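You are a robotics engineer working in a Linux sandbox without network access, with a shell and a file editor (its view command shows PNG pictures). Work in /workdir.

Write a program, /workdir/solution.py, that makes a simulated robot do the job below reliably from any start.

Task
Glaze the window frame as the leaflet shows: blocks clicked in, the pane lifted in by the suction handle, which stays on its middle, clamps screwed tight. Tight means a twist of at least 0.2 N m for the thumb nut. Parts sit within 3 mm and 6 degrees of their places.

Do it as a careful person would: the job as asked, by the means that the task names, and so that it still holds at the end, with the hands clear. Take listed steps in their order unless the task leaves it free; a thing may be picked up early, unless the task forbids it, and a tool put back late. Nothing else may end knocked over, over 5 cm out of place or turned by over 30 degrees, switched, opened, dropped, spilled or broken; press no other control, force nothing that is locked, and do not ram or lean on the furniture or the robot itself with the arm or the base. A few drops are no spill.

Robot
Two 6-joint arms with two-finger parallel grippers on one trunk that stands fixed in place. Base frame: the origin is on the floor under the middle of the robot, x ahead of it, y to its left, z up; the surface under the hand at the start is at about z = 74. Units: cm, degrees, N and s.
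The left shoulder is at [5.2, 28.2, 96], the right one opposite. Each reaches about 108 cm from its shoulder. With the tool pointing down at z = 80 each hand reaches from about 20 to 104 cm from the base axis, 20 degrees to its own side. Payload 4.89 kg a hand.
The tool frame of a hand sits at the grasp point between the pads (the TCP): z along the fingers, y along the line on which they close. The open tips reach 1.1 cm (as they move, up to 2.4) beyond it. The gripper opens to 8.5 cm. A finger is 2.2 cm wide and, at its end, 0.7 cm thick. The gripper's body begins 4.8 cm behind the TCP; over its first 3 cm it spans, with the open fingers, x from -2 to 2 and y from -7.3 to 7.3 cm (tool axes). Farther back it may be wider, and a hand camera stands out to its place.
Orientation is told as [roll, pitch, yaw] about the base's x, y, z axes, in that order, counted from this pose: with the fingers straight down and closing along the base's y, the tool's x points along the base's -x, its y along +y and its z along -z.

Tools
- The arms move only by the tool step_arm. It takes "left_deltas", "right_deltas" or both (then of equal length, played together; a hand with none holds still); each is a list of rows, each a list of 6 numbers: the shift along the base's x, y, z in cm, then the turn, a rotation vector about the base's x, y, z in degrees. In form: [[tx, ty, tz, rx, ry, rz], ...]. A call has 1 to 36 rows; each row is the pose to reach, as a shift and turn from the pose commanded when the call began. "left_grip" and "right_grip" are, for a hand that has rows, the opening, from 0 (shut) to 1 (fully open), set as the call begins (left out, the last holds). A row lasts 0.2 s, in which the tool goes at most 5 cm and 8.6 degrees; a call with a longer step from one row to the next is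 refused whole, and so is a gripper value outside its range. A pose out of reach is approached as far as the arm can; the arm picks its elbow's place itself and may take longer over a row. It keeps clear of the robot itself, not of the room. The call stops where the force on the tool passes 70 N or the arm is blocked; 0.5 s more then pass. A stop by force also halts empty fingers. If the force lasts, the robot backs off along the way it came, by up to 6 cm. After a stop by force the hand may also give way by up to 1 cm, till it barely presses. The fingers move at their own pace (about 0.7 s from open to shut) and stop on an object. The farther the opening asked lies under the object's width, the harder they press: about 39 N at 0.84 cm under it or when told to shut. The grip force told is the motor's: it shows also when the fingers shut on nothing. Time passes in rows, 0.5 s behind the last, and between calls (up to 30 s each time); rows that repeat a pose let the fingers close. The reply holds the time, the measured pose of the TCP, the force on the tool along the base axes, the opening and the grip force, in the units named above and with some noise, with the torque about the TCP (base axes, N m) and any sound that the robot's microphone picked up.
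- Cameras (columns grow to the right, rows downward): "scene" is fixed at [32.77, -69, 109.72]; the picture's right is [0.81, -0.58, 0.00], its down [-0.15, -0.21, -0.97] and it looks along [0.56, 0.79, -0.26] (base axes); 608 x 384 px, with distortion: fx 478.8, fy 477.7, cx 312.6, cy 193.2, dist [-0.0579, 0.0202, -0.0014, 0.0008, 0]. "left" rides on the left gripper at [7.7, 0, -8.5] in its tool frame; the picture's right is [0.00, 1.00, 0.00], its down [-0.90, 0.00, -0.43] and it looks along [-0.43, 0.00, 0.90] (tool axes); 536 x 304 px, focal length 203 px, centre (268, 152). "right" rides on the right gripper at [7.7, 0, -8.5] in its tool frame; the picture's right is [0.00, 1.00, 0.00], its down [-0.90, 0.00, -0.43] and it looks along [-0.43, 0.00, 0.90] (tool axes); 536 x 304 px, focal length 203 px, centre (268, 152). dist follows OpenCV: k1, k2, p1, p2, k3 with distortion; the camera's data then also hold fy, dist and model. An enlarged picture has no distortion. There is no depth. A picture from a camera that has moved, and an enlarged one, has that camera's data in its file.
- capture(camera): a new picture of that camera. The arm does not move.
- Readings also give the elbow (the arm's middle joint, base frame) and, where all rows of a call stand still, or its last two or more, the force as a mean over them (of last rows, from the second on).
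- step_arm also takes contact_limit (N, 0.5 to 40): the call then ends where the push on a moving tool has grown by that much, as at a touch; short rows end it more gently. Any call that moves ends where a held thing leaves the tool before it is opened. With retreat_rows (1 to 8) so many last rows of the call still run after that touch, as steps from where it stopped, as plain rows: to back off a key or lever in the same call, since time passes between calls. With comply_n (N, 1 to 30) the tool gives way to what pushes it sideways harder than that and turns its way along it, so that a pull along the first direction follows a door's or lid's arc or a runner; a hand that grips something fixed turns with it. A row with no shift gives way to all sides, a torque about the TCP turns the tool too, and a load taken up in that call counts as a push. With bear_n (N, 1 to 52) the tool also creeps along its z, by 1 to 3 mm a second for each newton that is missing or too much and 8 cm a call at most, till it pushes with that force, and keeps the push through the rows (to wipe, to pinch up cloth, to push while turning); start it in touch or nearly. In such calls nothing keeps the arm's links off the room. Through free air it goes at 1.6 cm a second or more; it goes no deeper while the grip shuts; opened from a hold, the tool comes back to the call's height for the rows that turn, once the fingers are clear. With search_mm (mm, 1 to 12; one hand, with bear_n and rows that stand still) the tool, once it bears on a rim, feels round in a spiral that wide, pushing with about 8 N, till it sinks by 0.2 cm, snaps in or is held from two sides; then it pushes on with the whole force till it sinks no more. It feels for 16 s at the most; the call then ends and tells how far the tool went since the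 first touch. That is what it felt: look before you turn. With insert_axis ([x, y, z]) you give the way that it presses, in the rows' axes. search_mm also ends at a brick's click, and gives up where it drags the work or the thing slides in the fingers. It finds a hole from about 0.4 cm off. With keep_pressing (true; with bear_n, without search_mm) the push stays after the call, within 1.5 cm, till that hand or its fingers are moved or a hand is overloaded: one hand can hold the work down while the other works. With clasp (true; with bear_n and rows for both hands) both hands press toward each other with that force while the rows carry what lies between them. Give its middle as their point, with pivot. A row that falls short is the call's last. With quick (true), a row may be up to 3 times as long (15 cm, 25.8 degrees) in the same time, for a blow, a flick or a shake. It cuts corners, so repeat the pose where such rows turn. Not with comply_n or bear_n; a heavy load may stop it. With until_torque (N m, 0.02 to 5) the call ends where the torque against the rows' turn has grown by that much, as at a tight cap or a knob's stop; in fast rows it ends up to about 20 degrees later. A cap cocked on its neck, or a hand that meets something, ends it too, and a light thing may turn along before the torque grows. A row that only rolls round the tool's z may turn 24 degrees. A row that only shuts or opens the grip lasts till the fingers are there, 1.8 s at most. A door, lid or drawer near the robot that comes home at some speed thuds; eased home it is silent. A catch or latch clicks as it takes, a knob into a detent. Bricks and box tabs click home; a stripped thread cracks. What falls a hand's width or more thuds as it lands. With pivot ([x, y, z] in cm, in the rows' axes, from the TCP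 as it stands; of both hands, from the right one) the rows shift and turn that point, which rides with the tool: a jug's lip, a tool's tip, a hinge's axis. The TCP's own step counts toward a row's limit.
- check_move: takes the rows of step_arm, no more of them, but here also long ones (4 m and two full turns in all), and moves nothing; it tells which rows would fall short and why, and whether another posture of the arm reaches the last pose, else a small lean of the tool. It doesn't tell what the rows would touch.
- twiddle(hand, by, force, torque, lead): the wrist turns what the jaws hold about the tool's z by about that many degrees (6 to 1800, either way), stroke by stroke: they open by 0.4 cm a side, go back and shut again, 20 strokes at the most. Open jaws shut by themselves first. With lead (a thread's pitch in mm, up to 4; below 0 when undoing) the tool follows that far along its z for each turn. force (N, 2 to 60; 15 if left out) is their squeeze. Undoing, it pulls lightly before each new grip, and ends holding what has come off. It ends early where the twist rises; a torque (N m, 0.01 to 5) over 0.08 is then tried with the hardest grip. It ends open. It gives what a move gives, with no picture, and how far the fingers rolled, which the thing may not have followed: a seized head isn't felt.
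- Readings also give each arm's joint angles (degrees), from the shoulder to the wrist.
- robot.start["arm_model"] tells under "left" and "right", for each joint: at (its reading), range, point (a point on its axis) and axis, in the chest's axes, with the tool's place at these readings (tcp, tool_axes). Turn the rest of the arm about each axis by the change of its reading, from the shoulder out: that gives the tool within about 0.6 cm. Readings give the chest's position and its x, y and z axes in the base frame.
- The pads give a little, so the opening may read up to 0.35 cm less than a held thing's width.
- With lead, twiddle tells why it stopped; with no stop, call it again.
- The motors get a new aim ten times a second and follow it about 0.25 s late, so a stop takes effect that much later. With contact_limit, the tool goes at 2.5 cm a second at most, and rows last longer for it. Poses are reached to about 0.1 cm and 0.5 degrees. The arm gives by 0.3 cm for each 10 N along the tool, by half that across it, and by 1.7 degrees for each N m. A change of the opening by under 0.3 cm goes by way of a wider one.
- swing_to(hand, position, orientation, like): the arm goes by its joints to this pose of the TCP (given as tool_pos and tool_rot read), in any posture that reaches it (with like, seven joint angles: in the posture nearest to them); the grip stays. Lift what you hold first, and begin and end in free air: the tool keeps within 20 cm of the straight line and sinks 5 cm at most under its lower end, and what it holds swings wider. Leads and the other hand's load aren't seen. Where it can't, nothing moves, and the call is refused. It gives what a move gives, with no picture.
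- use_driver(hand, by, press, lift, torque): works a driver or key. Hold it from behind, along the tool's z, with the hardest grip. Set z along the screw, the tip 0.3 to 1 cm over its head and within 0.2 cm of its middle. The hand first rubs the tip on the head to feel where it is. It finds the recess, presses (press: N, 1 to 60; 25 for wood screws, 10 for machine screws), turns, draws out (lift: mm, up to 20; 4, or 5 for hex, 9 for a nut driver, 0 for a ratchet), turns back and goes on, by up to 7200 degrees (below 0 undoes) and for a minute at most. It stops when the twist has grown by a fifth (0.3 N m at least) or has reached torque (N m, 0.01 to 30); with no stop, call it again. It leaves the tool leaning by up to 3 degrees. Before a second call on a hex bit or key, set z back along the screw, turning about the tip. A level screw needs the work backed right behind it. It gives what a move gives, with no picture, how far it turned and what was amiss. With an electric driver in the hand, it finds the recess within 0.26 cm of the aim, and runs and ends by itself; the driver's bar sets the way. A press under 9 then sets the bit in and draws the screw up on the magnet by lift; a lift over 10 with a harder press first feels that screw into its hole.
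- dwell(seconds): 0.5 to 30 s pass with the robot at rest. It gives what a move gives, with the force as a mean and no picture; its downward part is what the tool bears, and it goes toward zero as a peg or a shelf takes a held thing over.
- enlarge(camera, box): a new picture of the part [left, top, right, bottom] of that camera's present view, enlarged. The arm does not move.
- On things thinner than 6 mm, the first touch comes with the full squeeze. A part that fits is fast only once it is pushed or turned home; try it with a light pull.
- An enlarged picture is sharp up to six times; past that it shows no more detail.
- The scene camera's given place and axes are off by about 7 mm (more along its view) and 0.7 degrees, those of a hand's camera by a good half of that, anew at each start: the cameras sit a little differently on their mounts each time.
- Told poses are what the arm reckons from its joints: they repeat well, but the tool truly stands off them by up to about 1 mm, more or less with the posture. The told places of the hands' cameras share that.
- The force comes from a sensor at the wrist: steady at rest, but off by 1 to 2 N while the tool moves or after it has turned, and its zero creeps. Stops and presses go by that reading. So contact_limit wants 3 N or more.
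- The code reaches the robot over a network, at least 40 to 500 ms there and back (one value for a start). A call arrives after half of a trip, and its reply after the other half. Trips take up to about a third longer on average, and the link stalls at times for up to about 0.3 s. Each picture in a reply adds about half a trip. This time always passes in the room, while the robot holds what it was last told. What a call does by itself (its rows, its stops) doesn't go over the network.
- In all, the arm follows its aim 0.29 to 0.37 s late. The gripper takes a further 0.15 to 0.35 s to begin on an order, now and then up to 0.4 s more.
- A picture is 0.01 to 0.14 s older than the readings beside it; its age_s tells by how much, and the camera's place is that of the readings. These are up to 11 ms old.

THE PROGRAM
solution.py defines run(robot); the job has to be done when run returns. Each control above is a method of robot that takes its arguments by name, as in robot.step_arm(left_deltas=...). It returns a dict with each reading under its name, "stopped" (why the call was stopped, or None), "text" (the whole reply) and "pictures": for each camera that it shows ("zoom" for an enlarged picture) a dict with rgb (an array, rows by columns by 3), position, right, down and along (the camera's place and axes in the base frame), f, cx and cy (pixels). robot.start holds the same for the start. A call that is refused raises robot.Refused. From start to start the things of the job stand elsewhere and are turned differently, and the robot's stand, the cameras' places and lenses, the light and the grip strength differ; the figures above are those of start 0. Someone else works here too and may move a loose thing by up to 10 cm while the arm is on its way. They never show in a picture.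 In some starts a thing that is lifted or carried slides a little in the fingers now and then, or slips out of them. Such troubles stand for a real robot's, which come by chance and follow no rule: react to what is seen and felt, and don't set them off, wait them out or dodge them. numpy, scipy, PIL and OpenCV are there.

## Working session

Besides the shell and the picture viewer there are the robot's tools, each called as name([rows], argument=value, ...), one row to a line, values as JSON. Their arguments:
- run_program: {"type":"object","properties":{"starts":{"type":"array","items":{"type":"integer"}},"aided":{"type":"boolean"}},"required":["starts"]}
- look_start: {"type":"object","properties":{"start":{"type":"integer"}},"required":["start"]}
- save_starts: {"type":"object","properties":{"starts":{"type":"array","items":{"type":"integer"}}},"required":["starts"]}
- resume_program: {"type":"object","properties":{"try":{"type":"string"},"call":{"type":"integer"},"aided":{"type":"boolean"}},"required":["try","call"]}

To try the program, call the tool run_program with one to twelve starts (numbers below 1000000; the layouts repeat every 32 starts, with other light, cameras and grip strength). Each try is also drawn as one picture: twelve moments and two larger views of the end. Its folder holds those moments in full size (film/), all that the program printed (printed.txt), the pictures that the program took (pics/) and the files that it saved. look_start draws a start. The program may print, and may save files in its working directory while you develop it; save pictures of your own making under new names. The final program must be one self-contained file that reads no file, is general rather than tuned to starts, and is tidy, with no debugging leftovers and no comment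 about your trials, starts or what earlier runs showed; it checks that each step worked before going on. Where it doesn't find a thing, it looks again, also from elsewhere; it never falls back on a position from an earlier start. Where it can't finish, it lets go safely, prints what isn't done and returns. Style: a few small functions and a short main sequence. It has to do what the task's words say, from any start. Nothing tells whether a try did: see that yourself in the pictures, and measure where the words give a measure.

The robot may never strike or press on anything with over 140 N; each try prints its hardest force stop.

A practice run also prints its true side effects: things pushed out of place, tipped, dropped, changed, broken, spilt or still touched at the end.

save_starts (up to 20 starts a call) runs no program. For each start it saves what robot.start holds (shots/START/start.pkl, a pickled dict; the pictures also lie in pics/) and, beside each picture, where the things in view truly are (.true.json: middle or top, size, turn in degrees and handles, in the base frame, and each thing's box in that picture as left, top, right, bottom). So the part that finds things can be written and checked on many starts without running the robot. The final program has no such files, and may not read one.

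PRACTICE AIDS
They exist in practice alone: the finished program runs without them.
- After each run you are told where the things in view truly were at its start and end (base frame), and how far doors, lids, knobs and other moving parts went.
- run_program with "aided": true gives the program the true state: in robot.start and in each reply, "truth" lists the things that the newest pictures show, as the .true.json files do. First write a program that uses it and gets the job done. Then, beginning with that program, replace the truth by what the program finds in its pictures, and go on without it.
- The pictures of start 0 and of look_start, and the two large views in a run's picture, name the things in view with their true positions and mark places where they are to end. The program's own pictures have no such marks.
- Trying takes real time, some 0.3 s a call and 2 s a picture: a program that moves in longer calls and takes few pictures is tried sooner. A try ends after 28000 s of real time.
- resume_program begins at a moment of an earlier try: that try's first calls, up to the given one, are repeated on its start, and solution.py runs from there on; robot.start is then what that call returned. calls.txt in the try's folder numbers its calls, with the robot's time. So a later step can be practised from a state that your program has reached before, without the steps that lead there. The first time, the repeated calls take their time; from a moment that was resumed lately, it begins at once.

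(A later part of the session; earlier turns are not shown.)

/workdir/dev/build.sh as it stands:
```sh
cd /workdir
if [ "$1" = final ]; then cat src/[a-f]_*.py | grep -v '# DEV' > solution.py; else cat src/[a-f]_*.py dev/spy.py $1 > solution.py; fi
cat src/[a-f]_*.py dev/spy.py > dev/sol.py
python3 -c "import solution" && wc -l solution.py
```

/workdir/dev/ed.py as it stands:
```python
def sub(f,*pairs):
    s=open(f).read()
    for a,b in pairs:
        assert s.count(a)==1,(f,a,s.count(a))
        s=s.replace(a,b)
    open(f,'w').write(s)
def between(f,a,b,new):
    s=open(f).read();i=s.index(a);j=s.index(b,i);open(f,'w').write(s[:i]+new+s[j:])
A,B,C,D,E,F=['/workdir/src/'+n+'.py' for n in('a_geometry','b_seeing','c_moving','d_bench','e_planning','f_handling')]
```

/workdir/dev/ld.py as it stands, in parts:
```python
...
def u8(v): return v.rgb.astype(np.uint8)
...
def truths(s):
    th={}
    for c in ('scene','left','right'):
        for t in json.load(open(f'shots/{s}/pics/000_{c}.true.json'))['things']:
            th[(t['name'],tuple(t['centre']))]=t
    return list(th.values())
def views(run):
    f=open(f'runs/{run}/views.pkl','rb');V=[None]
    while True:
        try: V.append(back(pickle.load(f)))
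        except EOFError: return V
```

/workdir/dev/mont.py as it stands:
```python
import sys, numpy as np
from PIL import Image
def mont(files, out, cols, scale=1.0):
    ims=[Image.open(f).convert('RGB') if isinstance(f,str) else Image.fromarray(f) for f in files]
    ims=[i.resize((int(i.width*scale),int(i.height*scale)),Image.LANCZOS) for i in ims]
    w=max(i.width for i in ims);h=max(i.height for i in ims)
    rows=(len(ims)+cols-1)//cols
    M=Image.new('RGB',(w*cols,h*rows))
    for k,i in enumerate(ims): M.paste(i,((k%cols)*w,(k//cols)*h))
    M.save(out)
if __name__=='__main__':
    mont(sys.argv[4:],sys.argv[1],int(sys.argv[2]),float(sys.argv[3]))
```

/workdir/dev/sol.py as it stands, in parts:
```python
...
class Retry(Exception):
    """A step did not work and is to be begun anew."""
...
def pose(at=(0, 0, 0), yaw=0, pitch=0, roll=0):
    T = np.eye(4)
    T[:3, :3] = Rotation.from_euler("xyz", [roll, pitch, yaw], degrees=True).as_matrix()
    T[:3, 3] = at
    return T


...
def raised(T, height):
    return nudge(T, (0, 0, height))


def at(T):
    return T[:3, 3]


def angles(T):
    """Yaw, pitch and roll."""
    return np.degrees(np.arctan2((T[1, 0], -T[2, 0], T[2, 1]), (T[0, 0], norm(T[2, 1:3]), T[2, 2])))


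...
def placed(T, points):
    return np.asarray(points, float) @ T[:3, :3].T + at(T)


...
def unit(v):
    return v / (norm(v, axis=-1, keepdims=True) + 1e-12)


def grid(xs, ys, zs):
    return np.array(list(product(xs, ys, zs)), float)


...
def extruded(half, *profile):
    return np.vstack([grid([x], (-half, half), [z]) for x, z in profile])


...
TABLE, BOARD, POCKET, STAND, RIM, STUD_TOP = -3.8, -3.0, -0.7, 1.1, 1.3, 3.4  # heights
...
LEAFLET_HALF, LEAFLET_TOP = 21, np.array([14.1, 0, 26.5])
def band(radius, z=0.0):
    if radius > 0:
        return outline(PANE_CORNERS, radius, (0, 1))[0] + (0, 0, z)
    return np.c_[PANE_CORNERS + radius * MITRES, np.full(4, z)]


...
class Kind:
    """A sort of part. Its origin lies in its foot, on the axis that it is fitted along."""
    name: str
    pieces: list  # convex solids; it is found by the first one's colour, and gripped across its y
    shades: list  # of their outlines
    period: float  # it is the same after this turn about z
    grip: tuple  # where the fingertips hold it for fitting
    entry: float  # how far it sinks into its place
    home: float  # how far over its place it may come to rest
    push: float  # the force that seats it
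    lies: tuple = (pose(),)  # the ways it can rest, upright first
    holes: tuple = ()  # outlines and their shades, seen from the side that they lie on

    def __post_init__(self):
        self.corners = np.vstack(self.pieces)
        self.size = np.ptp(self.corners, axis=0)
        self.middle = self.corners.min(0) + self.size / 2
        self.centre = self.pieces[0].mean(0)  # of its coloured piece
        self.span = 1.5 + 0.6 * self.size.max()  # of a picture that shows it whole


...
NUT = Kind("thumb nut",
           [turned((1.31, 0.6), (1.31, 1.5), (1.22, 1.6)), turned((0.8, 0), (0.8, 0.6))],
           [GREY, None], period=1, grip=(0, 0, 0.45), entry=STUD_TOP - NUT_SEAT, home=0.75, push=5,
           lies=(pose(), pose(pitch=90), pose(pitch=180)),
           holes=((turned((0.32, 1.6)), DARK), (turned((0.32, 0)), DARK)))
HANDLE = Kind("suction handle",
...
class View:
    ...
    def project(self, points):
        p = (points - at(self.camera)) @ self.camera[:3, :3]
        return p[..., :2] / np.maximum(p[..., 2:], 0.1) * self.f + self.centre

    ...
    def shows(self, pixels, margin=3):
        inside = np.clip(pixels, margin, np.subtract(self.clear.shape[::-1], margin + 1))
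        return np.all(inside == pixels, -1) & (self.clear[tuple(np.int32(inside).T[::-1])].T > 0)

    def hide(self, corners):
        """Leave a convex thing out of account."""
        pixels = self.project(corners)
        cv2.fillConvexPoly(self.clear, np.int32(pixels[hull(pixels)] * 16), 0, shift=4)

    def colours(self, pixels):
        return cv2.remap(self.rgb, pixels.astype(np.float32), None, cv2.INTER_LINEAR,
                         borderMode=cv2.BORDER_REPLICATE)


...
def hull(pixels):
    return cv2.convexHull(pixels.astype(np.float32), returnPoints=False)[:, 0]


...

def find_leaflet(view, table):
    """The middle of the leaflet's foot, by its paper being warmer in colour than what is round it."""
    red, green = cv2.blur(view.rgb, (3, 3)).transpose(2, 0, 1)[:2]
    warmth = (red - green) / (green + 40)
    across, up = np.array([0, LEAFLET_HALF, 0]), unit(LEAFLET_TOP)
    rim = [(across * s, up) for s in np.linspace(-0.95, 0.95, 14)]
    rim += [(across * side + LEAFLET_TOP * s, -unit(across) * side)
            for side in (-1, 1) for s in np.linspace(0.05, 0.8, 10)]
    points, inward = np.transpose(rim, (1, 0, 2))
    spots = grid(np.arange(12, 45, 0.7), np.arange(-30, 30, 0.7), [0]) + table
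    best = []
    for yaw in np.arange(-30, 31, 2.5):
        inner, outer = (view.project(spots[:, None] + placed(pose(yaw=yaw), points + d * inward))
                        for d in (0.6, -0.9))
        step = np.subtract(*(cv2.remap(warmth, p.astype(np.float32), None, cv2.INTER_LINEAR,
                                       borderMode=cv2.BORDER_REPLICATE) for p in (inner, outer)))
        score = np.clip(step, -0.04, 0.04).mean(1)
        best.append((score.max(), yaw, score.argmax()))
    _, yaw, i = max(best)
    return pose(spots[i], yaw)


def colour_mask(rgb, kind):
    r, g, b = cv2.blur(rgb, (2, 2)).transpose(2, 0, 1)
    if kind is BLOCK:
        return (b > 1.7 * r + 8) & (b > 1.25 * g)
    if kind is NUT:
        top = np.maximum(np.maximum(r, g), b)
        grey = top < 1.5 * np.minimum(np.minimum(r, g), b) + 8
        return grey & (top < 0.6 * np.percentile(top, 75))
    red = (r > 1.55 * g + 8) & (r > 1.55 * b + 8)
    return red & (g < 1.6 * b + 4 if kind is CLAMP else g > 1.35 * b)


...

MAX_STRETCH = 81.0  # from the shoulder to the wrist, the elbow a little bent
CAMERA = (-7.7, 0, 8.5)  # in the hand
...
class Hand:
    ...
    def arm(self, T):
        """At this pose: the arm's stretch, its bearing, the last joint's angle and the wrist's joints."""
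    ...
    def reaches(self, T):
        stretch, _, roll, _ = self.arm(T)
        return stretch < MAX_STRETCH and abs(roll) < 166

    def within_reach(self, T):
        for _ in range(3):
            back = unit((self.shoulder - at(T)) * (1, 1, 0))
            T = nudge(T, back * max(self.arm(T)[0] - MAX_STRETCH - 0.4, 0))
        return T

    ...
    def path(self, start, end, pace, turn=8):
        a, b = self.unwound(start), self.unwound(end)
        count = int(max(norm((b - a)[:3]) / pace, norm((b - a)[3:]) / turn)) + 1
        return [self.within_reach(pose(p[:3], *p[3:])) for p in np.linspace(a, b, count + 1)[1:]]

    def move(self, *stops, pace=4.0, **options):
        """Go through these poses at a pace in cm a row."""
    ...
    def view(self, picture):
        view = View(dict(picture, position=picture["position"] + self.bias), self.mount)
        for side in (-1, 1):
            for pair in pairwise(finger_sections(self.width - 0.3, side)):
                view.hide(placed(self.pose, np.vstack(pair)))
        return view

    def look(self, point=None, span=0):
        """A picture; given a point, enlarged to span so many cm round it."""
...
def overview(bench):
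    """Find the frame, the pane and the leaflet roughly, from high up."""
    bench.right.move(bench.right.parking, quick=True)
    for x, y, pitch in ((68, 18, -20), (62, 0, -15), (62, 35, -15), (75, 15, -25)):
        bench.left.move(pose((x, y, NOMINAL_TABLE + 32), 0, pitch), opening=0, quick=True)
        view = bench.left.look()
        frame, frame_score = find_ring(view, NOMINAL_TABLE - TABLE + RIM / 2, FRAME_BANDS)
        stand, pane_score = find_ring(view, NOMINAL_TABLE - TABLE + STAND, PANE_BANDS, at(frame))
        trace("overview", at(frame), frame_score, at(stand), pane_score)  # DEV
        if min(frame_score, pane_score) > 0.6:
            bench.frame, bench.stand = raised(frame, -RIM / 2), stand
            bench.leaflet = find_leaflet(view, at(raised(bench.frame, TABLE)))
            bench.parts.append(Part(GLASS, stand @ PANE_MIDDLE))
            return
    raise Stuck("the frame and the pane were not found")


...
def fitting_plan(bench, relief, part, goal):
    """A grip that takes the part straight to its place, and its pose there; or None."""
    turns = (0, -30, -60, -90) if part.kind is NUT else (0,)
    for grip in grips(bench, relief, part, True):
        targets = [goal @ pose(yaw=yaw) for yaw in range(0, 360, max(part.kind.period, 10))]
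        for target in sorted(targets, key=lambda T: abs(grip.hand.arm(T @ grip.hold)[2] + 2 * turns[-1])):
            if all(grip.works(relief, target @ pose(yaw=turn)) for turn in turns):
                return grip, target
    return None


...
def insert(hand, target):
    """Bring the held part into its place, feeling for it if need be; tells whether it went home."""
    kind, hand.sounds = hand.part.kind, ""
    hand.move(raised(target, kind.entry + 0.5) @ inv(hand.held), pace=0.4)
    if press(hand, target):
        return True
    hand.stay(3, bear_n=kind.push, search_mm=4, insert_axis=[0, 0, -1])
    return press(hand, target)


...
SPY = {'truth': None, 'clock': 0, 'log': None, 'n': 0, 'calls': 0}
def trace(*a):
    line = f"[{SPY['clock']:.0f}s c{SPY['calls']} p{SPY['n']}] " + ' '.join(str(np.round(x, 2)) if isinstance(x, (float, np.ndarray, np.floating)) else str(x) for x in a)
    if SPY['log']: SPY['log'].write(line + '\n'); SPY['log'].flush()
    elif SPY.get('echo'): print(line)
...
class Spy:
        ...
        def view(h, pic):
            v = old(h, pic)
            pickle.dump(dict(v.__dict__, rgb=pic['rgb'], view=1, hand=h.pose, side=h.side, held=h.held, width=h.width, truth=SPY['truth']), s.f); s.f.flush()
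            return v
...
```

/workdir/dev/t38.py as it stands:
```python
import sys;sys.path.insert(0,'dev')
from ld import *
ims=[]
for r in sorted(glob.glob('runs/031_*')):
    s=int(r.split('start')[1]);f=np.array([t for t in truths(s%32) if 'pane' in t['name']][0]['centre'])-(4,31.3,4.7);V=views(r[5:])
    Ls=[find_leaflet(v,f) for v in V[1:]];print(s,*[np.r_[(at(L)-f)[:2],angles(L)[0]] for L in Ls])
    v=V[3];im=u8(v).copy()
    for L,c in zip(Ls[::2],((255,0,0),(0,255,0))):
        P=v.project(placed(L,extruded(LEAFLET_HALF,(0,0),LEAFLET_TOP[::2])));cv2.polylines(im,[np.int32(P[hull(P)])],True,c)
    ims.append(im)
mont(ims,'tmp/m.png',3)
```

View /workdir/tmp/m.png

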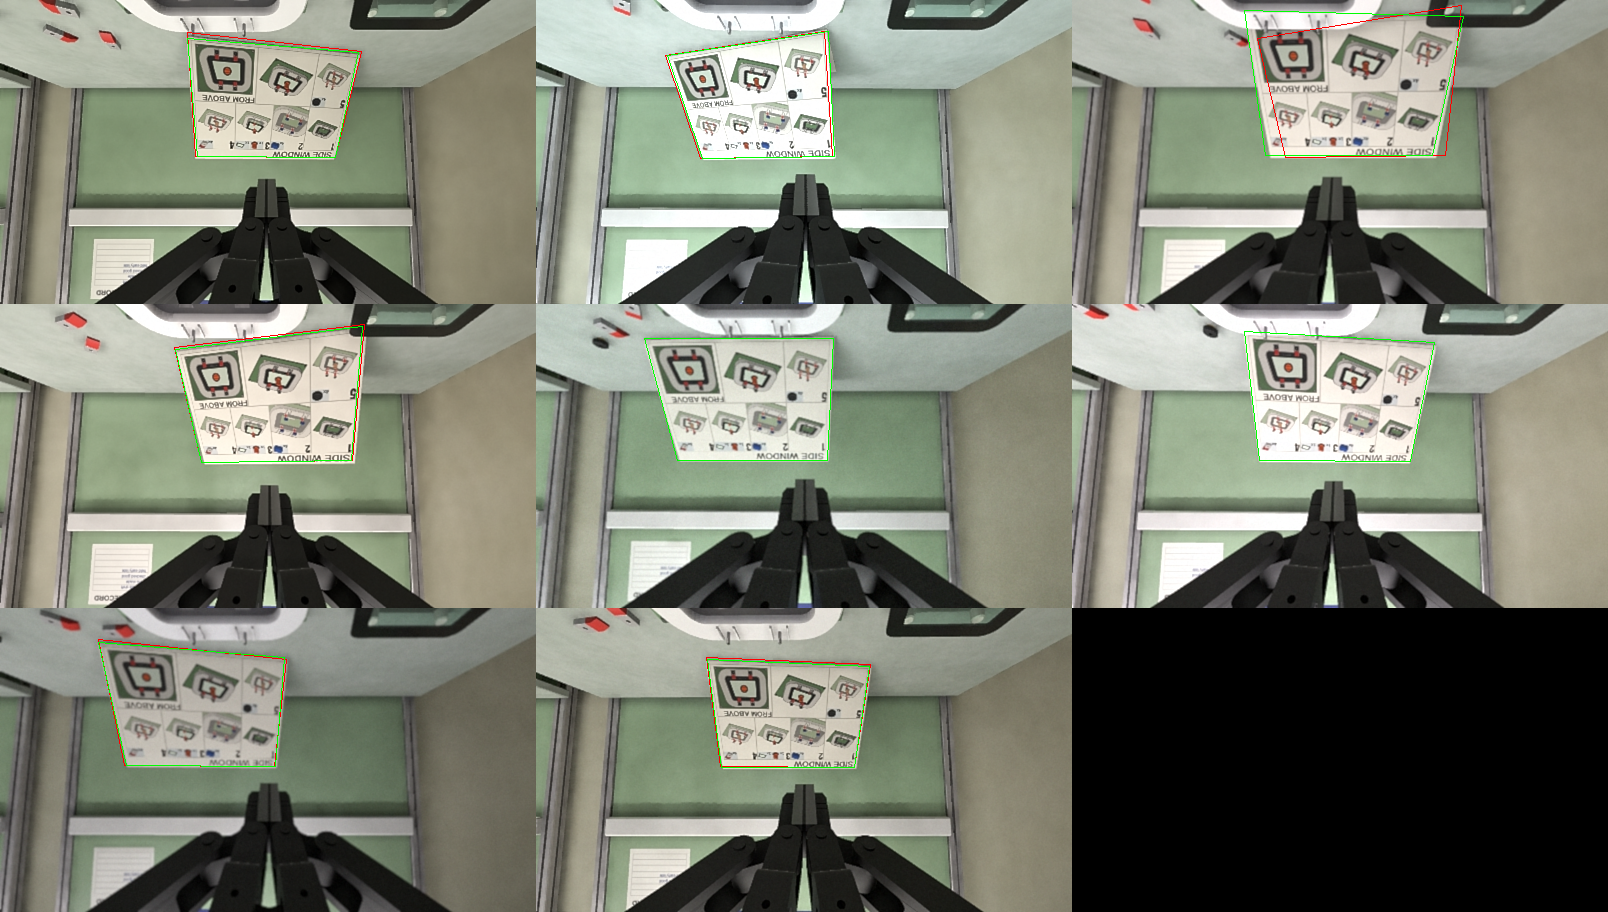

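```bash
cd /workdir && cat > dev/t39.py <<'E'
import sys;sys.path.insert(0,'dev')
from ld import *
def find2(view, table, mode):
    red, green = np.log(cv2.blur(view.rgb, (3, 3)) + 40).transpose(2, 0, 1)[:2]
    warmth = red - mode * green
    across, up = np.array([0, LEAFLET_HALF, 0]), LEAFLET_TOP / 2
    rim = [(up + side * a + s * b, -side * unit(a))
           for a, b in ((across, up), (up, across)) for side in (-1, 1) for s in np.linspace(-0.95, 0.95, 12)]
    points, inward = np.transpose(rim, (1, 0, 2))
    spots = grid(np.arange(12, 45, 0.7), np.arange(-30, 30, 0.7), [0]) + table
    best = []
    for yaw in np.arange(-30, 31, 2.5):
        inner, outer = (view.project(spots[:, None] + placed(pose(yaw=yaw), points + d * inward))
                        for d in (0.6, -0.9))
        step = np.subtract(*(cv2.remap(warmth, p.astype(np.float32), None, cv2.INTER_LINEAR,
                                       borderMode=cv2.BORDER_REPLICATE) for p in (inner, outer)))
        score = np.clip(step, -0.04, 0.04).mean(1)
        best.append((score.max(), yaw, score.argmax()))
    sc, yaw, i = max(best)
    return pose(spots[i], yaw),sc/.04
ims=[]
for r in sorted(glob.glob('runs/031_*')):
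    s=int(r.split('start')[1]);f=np.array([t for t in truths(s%32) if 'pane' in t['name']][0]['centre'])-(4,31.3,4.7);V=views(r[5:])
    Ls=[find2(v,f,m) for v in V[2:] for m in (1,.7,0)];print(s,*[np.r_[(at(L)-f)[:2],angles(L)[0],sc].round(1) for L,sc in Ls])
    v=V[3];im=u8(v).copy()
    for (L,_),c in zip(Ls[4:],((255,0,0),(0,255,0))):
        P=v.project(placed(L,extruded(LEAFLET_HALF,(0,0),LEAFLET_TOP[::2])));cv2.polylines(im,[np.int32(P[hull(P)])],True,c)
    ims.append(im)
mont(ims,'tmp/m.png',3)
E
python3 dev/t39.py
```

```text
192 [ 24.6  12.7 -10.    0.9] [ 25.3  12.7 -10.    0.9] [ 25.3  12.7 -10.    0.9] [25.3 12.  -7.5  1. ] [25.3 12.  -7.5  1. ] [25.3 12.  -7.5  1. ]
193 [23.9 -6.2 12.5  0.9] [23.9 -6.2 12.5  0.9] [23.9 -6.2 12.5  0.9] [23.9 -5.5 12.5  1. ] [24.6 -5.5 10.   1. ] [25.3 -4.8  7.5  1. ]
194 [14.8 11.3  2.5  0.7] [14.1 12.  -2.5  0.8] [14.1 12.  -2.5  0.8] [14.1 12.   0.   0.8] [14.1 11.3  0.   0.9] [14.8 12.   0.   0.9]
195 [20.4  9.2  7.5  0.9] [21.1  8.5 12.5  0.9] [21.1  8.5 12.5  1. ] [20.4  8.5 10.   0.9] [21.1  8.5 12.5  0.9] [21.1  8.5 12.5  0.8]
196 [19.7 -4.8  0.   0.9] [21.1 -4.8 -2.5  0.9] [21.1 -4.8 -2.5  0.8] [19.7 -4.8  0.   0.9] [20.4 -4.8  0.   1. ] [20.4 -4.8  0.   1. ]
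197 [19.7  9.9 -5.   0.9] [20.4  9.9 -7.5  0.8] [20.4  9.2 -2.5  0.8] [20.4  9.9 -5.   0.9] [20.4  9.9 -5.   0.8] [21.1  9.9 -5.   0.8]
198 [23.2 -6.9 -7.5  0.9] [23.2 -6.9 -7.5  1. ] [23.2 -6.9 -7.5  1. ] [23.2 -6.9 -7.5  1. ] [23.9 -6.9 -7.5  1. ] [23.9 -6.9 -7.5  1. ]
199 [28.1  6.4 -5.   0.9] [28.1  6.4 -5.   0.9] [28.1  6.4 -5.   1. ] [27.4  6.4 -5.   1. ] [28.1  5.7 -2.5  1. ] [28.1  5.7 -2.5  1. ]
```

View /workdir/tmp/m.png

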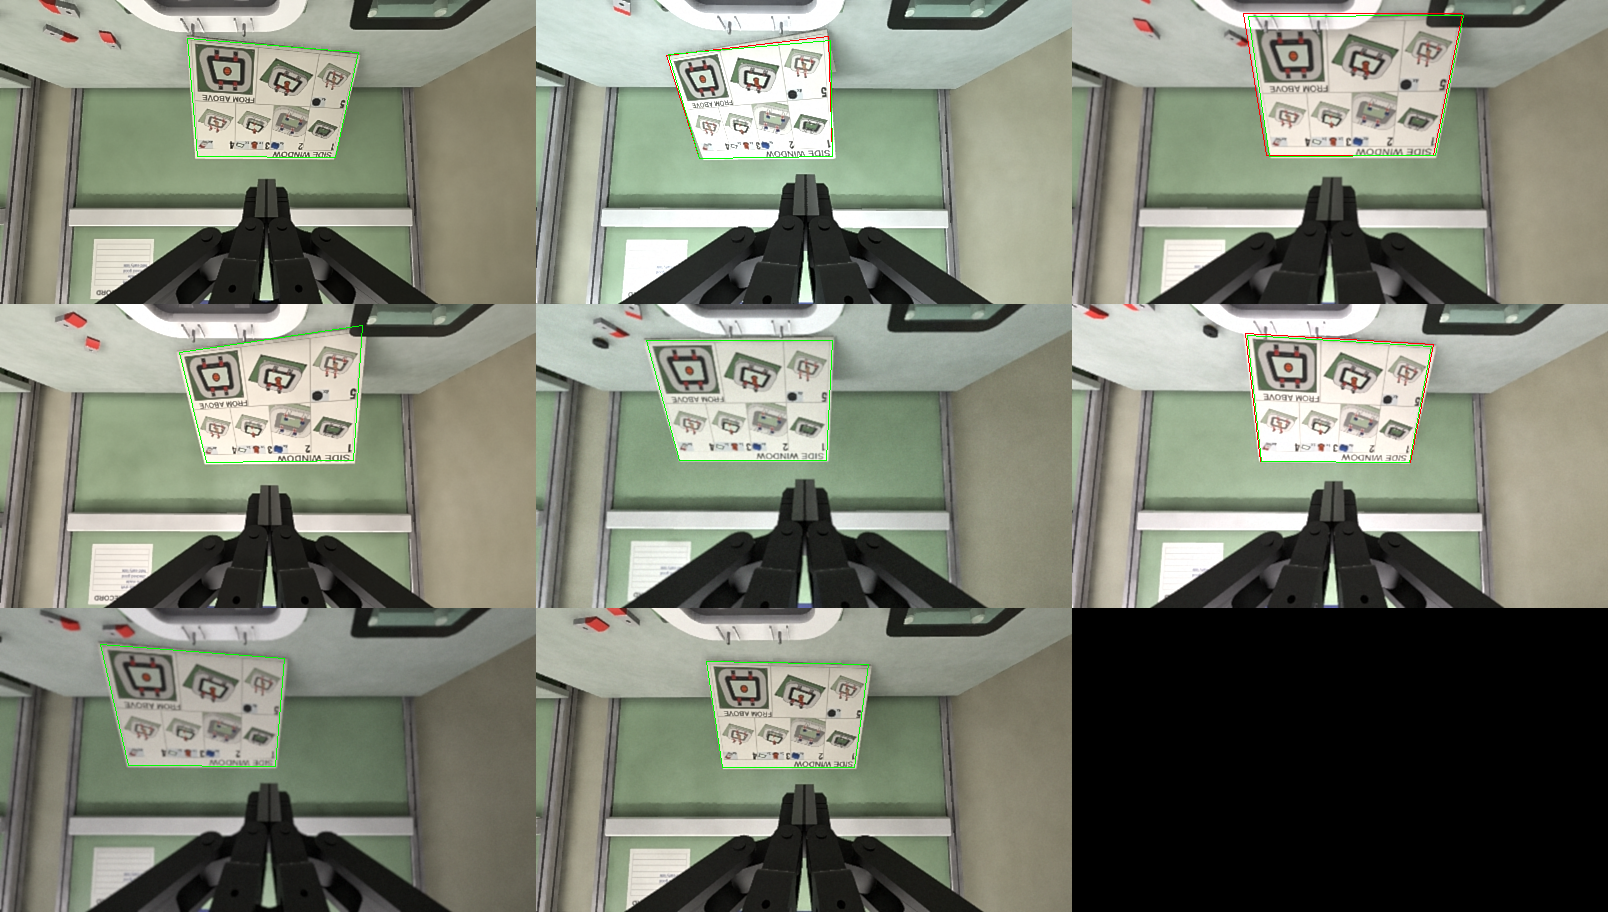

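```bash
cd /workdir && cat > dev/t39.py <<'E'
import sys;sys.path.insert(0,'dev')
from ld import *
def find2(view, table, mode, off, clip):
    red, green, _ = np.log(cv2.blur(view.rgb, (3, 3)) + 40).transpose(2, 0, 1)
    warmth = np.where(view.clear, red - mode * green, np.nan)
    across, up = np.array([0, LEAFLET_HALF, 0]), LEAFLET_TOP / 2
    rim = [(up + side * a + s * b, -side * unit(a))
           for a, b in ((across, up), (up, across)) for side in (-1, 1) for s in np.linspace(-0.95, 0.95, 12)]
    points, inward = np.transpose(rim, (1, 0, 2))
    spots = grid(np.arange(12, 45, 0.7), np.arange(-30, 30, 0.7), [0]) + table
    best = []
    for yaw in np.arange(-30, 31, 2.5):
        inner, outer = (view.project(spots[:, None] + placed(pose(yaw=yaw), points + d * inward))
                        for d in off)
        step = np.subtract(*(cv2.remap(warmth, p.astype(np.float32), None, cv2.INTER_LINEAR,
                                       borderMode=cv2.BORDER_REPLICATE) for p in (inner, outer)))
        score = np.nansum(np.tanh(step/clip),1)
        best.append((score.max(), yaw, score.argmax()))
    sc, yaw, i = max(best)
    return pose(spots[i], yaw),sc
ims=[]
for r in sorted(glob.glob('runs/031_*')):
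    s=int(r.split('start')[1]);f=np.array([t for t in truths(s%32) if 'pane' in t['name']][0]['centre'])-(4,31.3,4.7);V=views(r[5:])
    v=V[3];v.hide(f+band(7,RIM-TABLE))
    Ls=[find2(v,f,*m) for m in ((1,(.6,-.9),.04),(1,(.4,-.6),.06),(.8,(.5,-.5),.08),(.8,(.4,-.6),.12))];print(s,*[np.r_[(at(L)-f)[:2],angles(L)[0],sc].round(1) for L,sc in Ls])
E
python3 dev/t39.py
```

```text
192 [24.6 12.  -7.5 43.4] [24.6 12.  -7.5 33.5] [25.3 12.  -7.5 32.9] [25.3 12.  -7.5 28.1]
193 [23.9 -5.5 12.5 41.5] [23.2 -5.5 12.5 33. ] [23.9 -5.5 12.5 33.9] [23.9 -5.5 12.5 28.9]
194 [14.1 11.3  0.  34.8] [14.1 12.   0.  28.7] [14.8 12.   0.  27.2] [14.8 12.   0.  24.4]
195 [20.4  8.5 10.  38.5] [20.4  9.2 10.  28.4] [20.4  9.2 10.  28.5] [20.4  9.2 10.  24.9]
196 [19.7 -4.8  0.  38. ] [19.7 -4.8  0.  32.6] [19.7 -4.8  0.  34.7] [19.7 -4.8  0.  30.3]
197 [19.7  9.9 -5.  36.9] [19.  10.6 -7.5 29.8] [19.7 10.6 -7.5 31.4] [19.7 10.6 -7.5 27.2]
198 [23.2 -6.9 -7.5 42.5] [ 23.2  -6.2 -10.   32.2] [ 23.2  -6.2 -10.   33.4] [ 23.9  -6.2 -10.   27.5]
199 [27.4  6.4 -5.  43.2] [27.4  6.4 -5.  32.5] [27.4  6.4 -5.  31.9] [28.1  6.4 -5.  27.1]
```

```bash
cd /workdir && cat > dev/t37.py <<'E'
import sys;sys.path.insert(0,'dev')
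from ld import *
V=views('030_start194')
L=pose((85.5+14.5,12,74),0)
ims=[]
for v in [V[89],V[92],V[94],views('031_start194')[3]]:
        im=u8(v).copy()
        P=v.project(placed(L,extruded(LEAFLET_HALF,(0,0),LEAFLET_TOP[::2])))
        for p in P: cv2.circle(im,tuple(np.int32(p)),3,(255,0,0))
        ims.append(im)
mont(ims,'tmp/m.png',2,1.4)
E
python3 dev/t37.py
```

```text
(no output)
```

View /workdir/tmp/m.png

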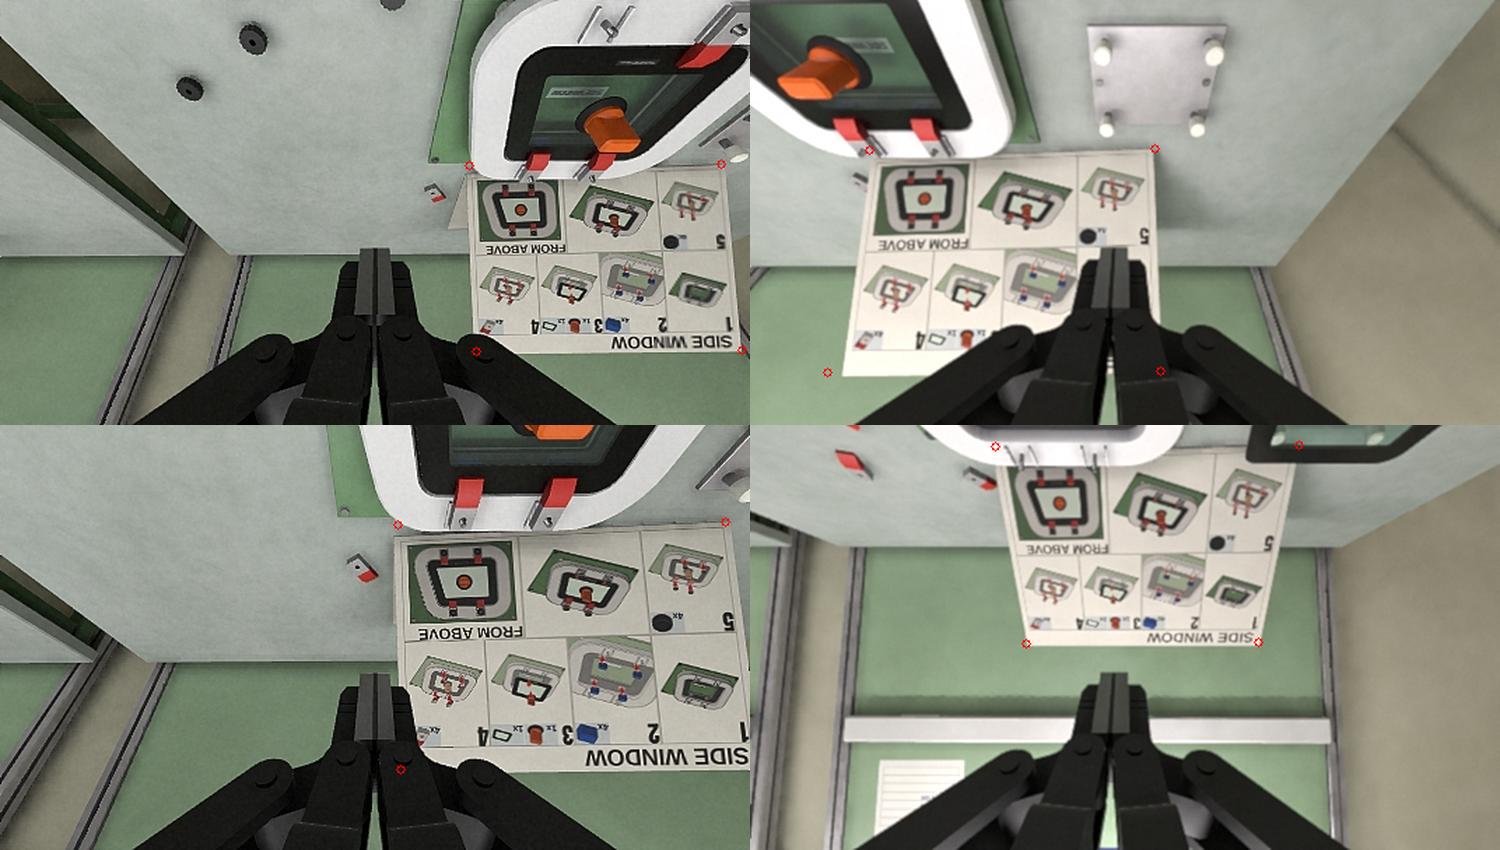

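```bash
cd /workdir && python3 - <<'E'
import sys;sys.path.insert(0,'dev')
from ed import *
between(B,'def find_leaflet','def colour_mask','''def find_leaflet(view, table):
    """The middle of the leaflet's foot, by its paper being lighter and warmer than what is round it."""
    across, up = np.array([0, LEAFLET_HALF, 0]), LEAFLET_TOP / 2
    rim = [(up + side * a + s * b, -side * unit(a))
           for a, b in ((across, up), (up, across)) for side in (-1, 1) for s in np.linspace(-0.95, 0.95, 12)]
    points, inward = np.transpose(rim, (1, 0, 2))
    spots, found = grid(np.arange(12, 45, 0.7), np.arange(-30, 30, 0.7), [0]) + table, []
    for yaw in np.arange(-30, 31, 2.5):
        inner, outer = (view.colours(view.project(spots[:, None] + placed(pose(yaw=yaw), points + d * inward)))
                        for d in (0.5, -0.6))
        score = np.tanh(np.log((inner + 40) / (outer + 40)) @ (12, -10, 0)).mean(1)
        found.append((score.max(), yaw, score.argmax()))
    _, yaw, i = max(found)
    return pose(spots[i], yaw)


''')
sub(D,('''            bench.leaflet = find_leaflet(view, at(raised(bench.frame, TABLE)))
''','''            bench.left.move(pose(at(bench.frame) + (-12, 8, 28), 0, -55), quick=True)
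            bench.leaflet = find_leaflet(bench.left.look(), at(raised(bench.frame, TABLE)))
            trace("leaflet", at(bench.leaflet) - at(bench.frame), angles(bench.leaflet))  # DEV
'''))
sub(A,('''    holes: tuple = ()  # outlines''','''    stroke: tuple = (0,)  # the turns that it is given in its place
    holes: tuple = ()  # outlines'''),
('''           lies=(pose(), pose(pitch=90), pose(pitch=180)),
''','''           lies=(pose(), pose(pitch=90), pose(pitch=180)), stroke=(0, -30, -60, -90),
'''))
sub(E,('''    turns = (0, -30, -60, -90) if part.kind is NUT else (0,)
''','''    turns = part.kind.stroke
'''))
sub(C,('''MAX_STRETCH = 81.0  # from the shoulder to the wrist, the elbow a little bent''','''MAX_STRETCH = 81.4  # from the shoulder to the wrist, the elbow a little bent'''),
('stretch < MAX_STRETCH and','stretch < MAX_STRETCH - 0.4 and'),('- MAX_STRETCH - 0.4, 0)','- MAX_STRETCH, 0)'))
sub(F,('''    kind, hand.sounds = hand.part.kind, ""
''','''    kind, hand.sounds = hand.part.kind, ""
    for turn in kind.stroke:
        if hand.arm(target @ pose((0, 0, kind.entry), turn) @ inv(hand.held))[0] > MAX_STRETCH:
            raise Retry(f"the {kind.name} has turned too far in the fingers")
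'''))
E
sh dev/build.sh; python3 dev/t38.py
```

```text
1260 solution.py
192 [24.6 12.  -7.5] [ 24.6  12.7 -10. ] [ 24.6  12.7 -10. ]
193 [23.9 -8.3 17.5] [24.6 -5.5 10. ] [23.9 -5.5 12.5]
194 [14.8 13.4 -7.5] [19.  12.7  5. ] [14.1 12.   0. ]
195 [20.4  8.5 10. ] [20.4  9.2 10. ] [20.4  9.2 10. ]
196 [19.7 -4.8  0. ] [19.7 -4.8  0. ] [19.7 -4.8  0. ]
197 [19.7  9.9 -5. ] [19.7  9.9 -5. ] [19.7  9.9 -5. ]
198 [ 23.2  -6.2 -10. ] [ 23.2  -6.2 -10. ] [ 23.2  -6.2 -10. ]
199 [28.1  6.4 -5. ] [27.4  6.4 -5. ] [27.4  6.4 -5. ]
```

```bash
cd /workdir && python3 - <<'E'
import sys;sys.path.insert(0,'dev')
from ed import *
sub(B,('def find_leaflet(view, table):','def find_leaflet(view, frame):'),
('''    spots, found = grid(np.arange(12, 45, 0.7), np.arange(-30, 30, 0.7), [0]) + table, []
''','''    spots, found = placed(frame, grid(np.arange(12, 45, 0.7), np.arange(-30, 30, 0.7), [TABLE])), []
    view.hide(placed(frame, band(7.5, RIM)))
'''),
('''        inner, outer = (view.colours(view.project(spots[:, None] + placed(pose(yaw=yaw), points + d * inward)))
                        for d in (0.5, -0.6))
        score = np.tanh(np.log((inner + 40) / (outer + 40)) @ (12, -10, 0)).mean(1)
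''','''        inner, outer = (view.project(spots[:, None] + placed(pose(yaw=yaw), points + d * inward))
                        for d in (0.5, -0.6))
        step = np.log((view.colours(inner) + 40) / (view.colours(outer) + 40)) @ (14, -12, 0)
        score = np.sum(np.tanh(step) * view.shows(outer), 1)
        SPY.setdefault('leaf', []).append((yaw, spots, score))  # DEV
'''))
sub(D,('(-12, 8, 28), 0, -55)','(-12, 8, 28), 0, -60)'),('bench.left.look(), at(raised(bench.frame, TABLE)))','bench.left.look(), bench.frame)'))
E
sh dev/build.sh; cat > dev/t38.py <<'E'
import sys;sys.path.insert(0,'dev')
from ld import *
for r in sorted(glob.glob('runs/031_*')):
    s=int(r.split('start')[1]);f=np.array([t for t in truths(s%32) if 'pane' in t['name']][0]['centre'])-(4,31.3,.9);V=views(r[5:])
    for v in V[2:]:
        SPY['leaf']=[];t=time.time();L=find_leaflet(v,pose(f));t=time.time()-t
        best=max(sc.max() for _,_,sc in SPY['leaf']);other=max(sc[norm(sp-at(L),axis=1)>2.5].max() for _,sp,sc in SPY['leaf'])
        print(s,np.r_[(at(L)-f)[:2],angles(L)[0],best,other,t].round(1))
E
python3 dev/t38.py
```

```text
1263 solution.py
192 [ 24.6  12.7 -10.   34.2  22.1   1.1]
192 [25.3 12.  -7.5 36.9 28.7  1.1]
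193 [24.6 -5.5 10.  31.  23.2  1. ]
193 [23.9 -5.5 12.5 35.9 28.2  1.1]
194 [14.8 11.3  2.5 24.  22.4  1.1]
194 [14.8 11.3  2.5 30.2 28.   1.1]
195 [20.4  9.2 10.  31.2 23.2  1. ]
195 [20.4  9.2 10.  30.6 28.4  1.3]
196 [19.7 -4.8  0.  28.3 24.5  1.1]
196 [19.7 -4.8  0.  36.1 31.7  0.9]
197 [19.7  9.9 -5.  28.8 22.5  0.9]
197 [19.7  9.9 -5.  34.2 29.   1.3]
198 [ 23.2  -6.2 -10.   30.5  23.    1. ]
198 [ 23.2  -6.2 -10.   36.5  27.8   1.1]
199 [27.4  6.4 -5.  31.  20.9  0.9]
199 [27.4  6.4 -5.  36.3 29.   0.8]
```

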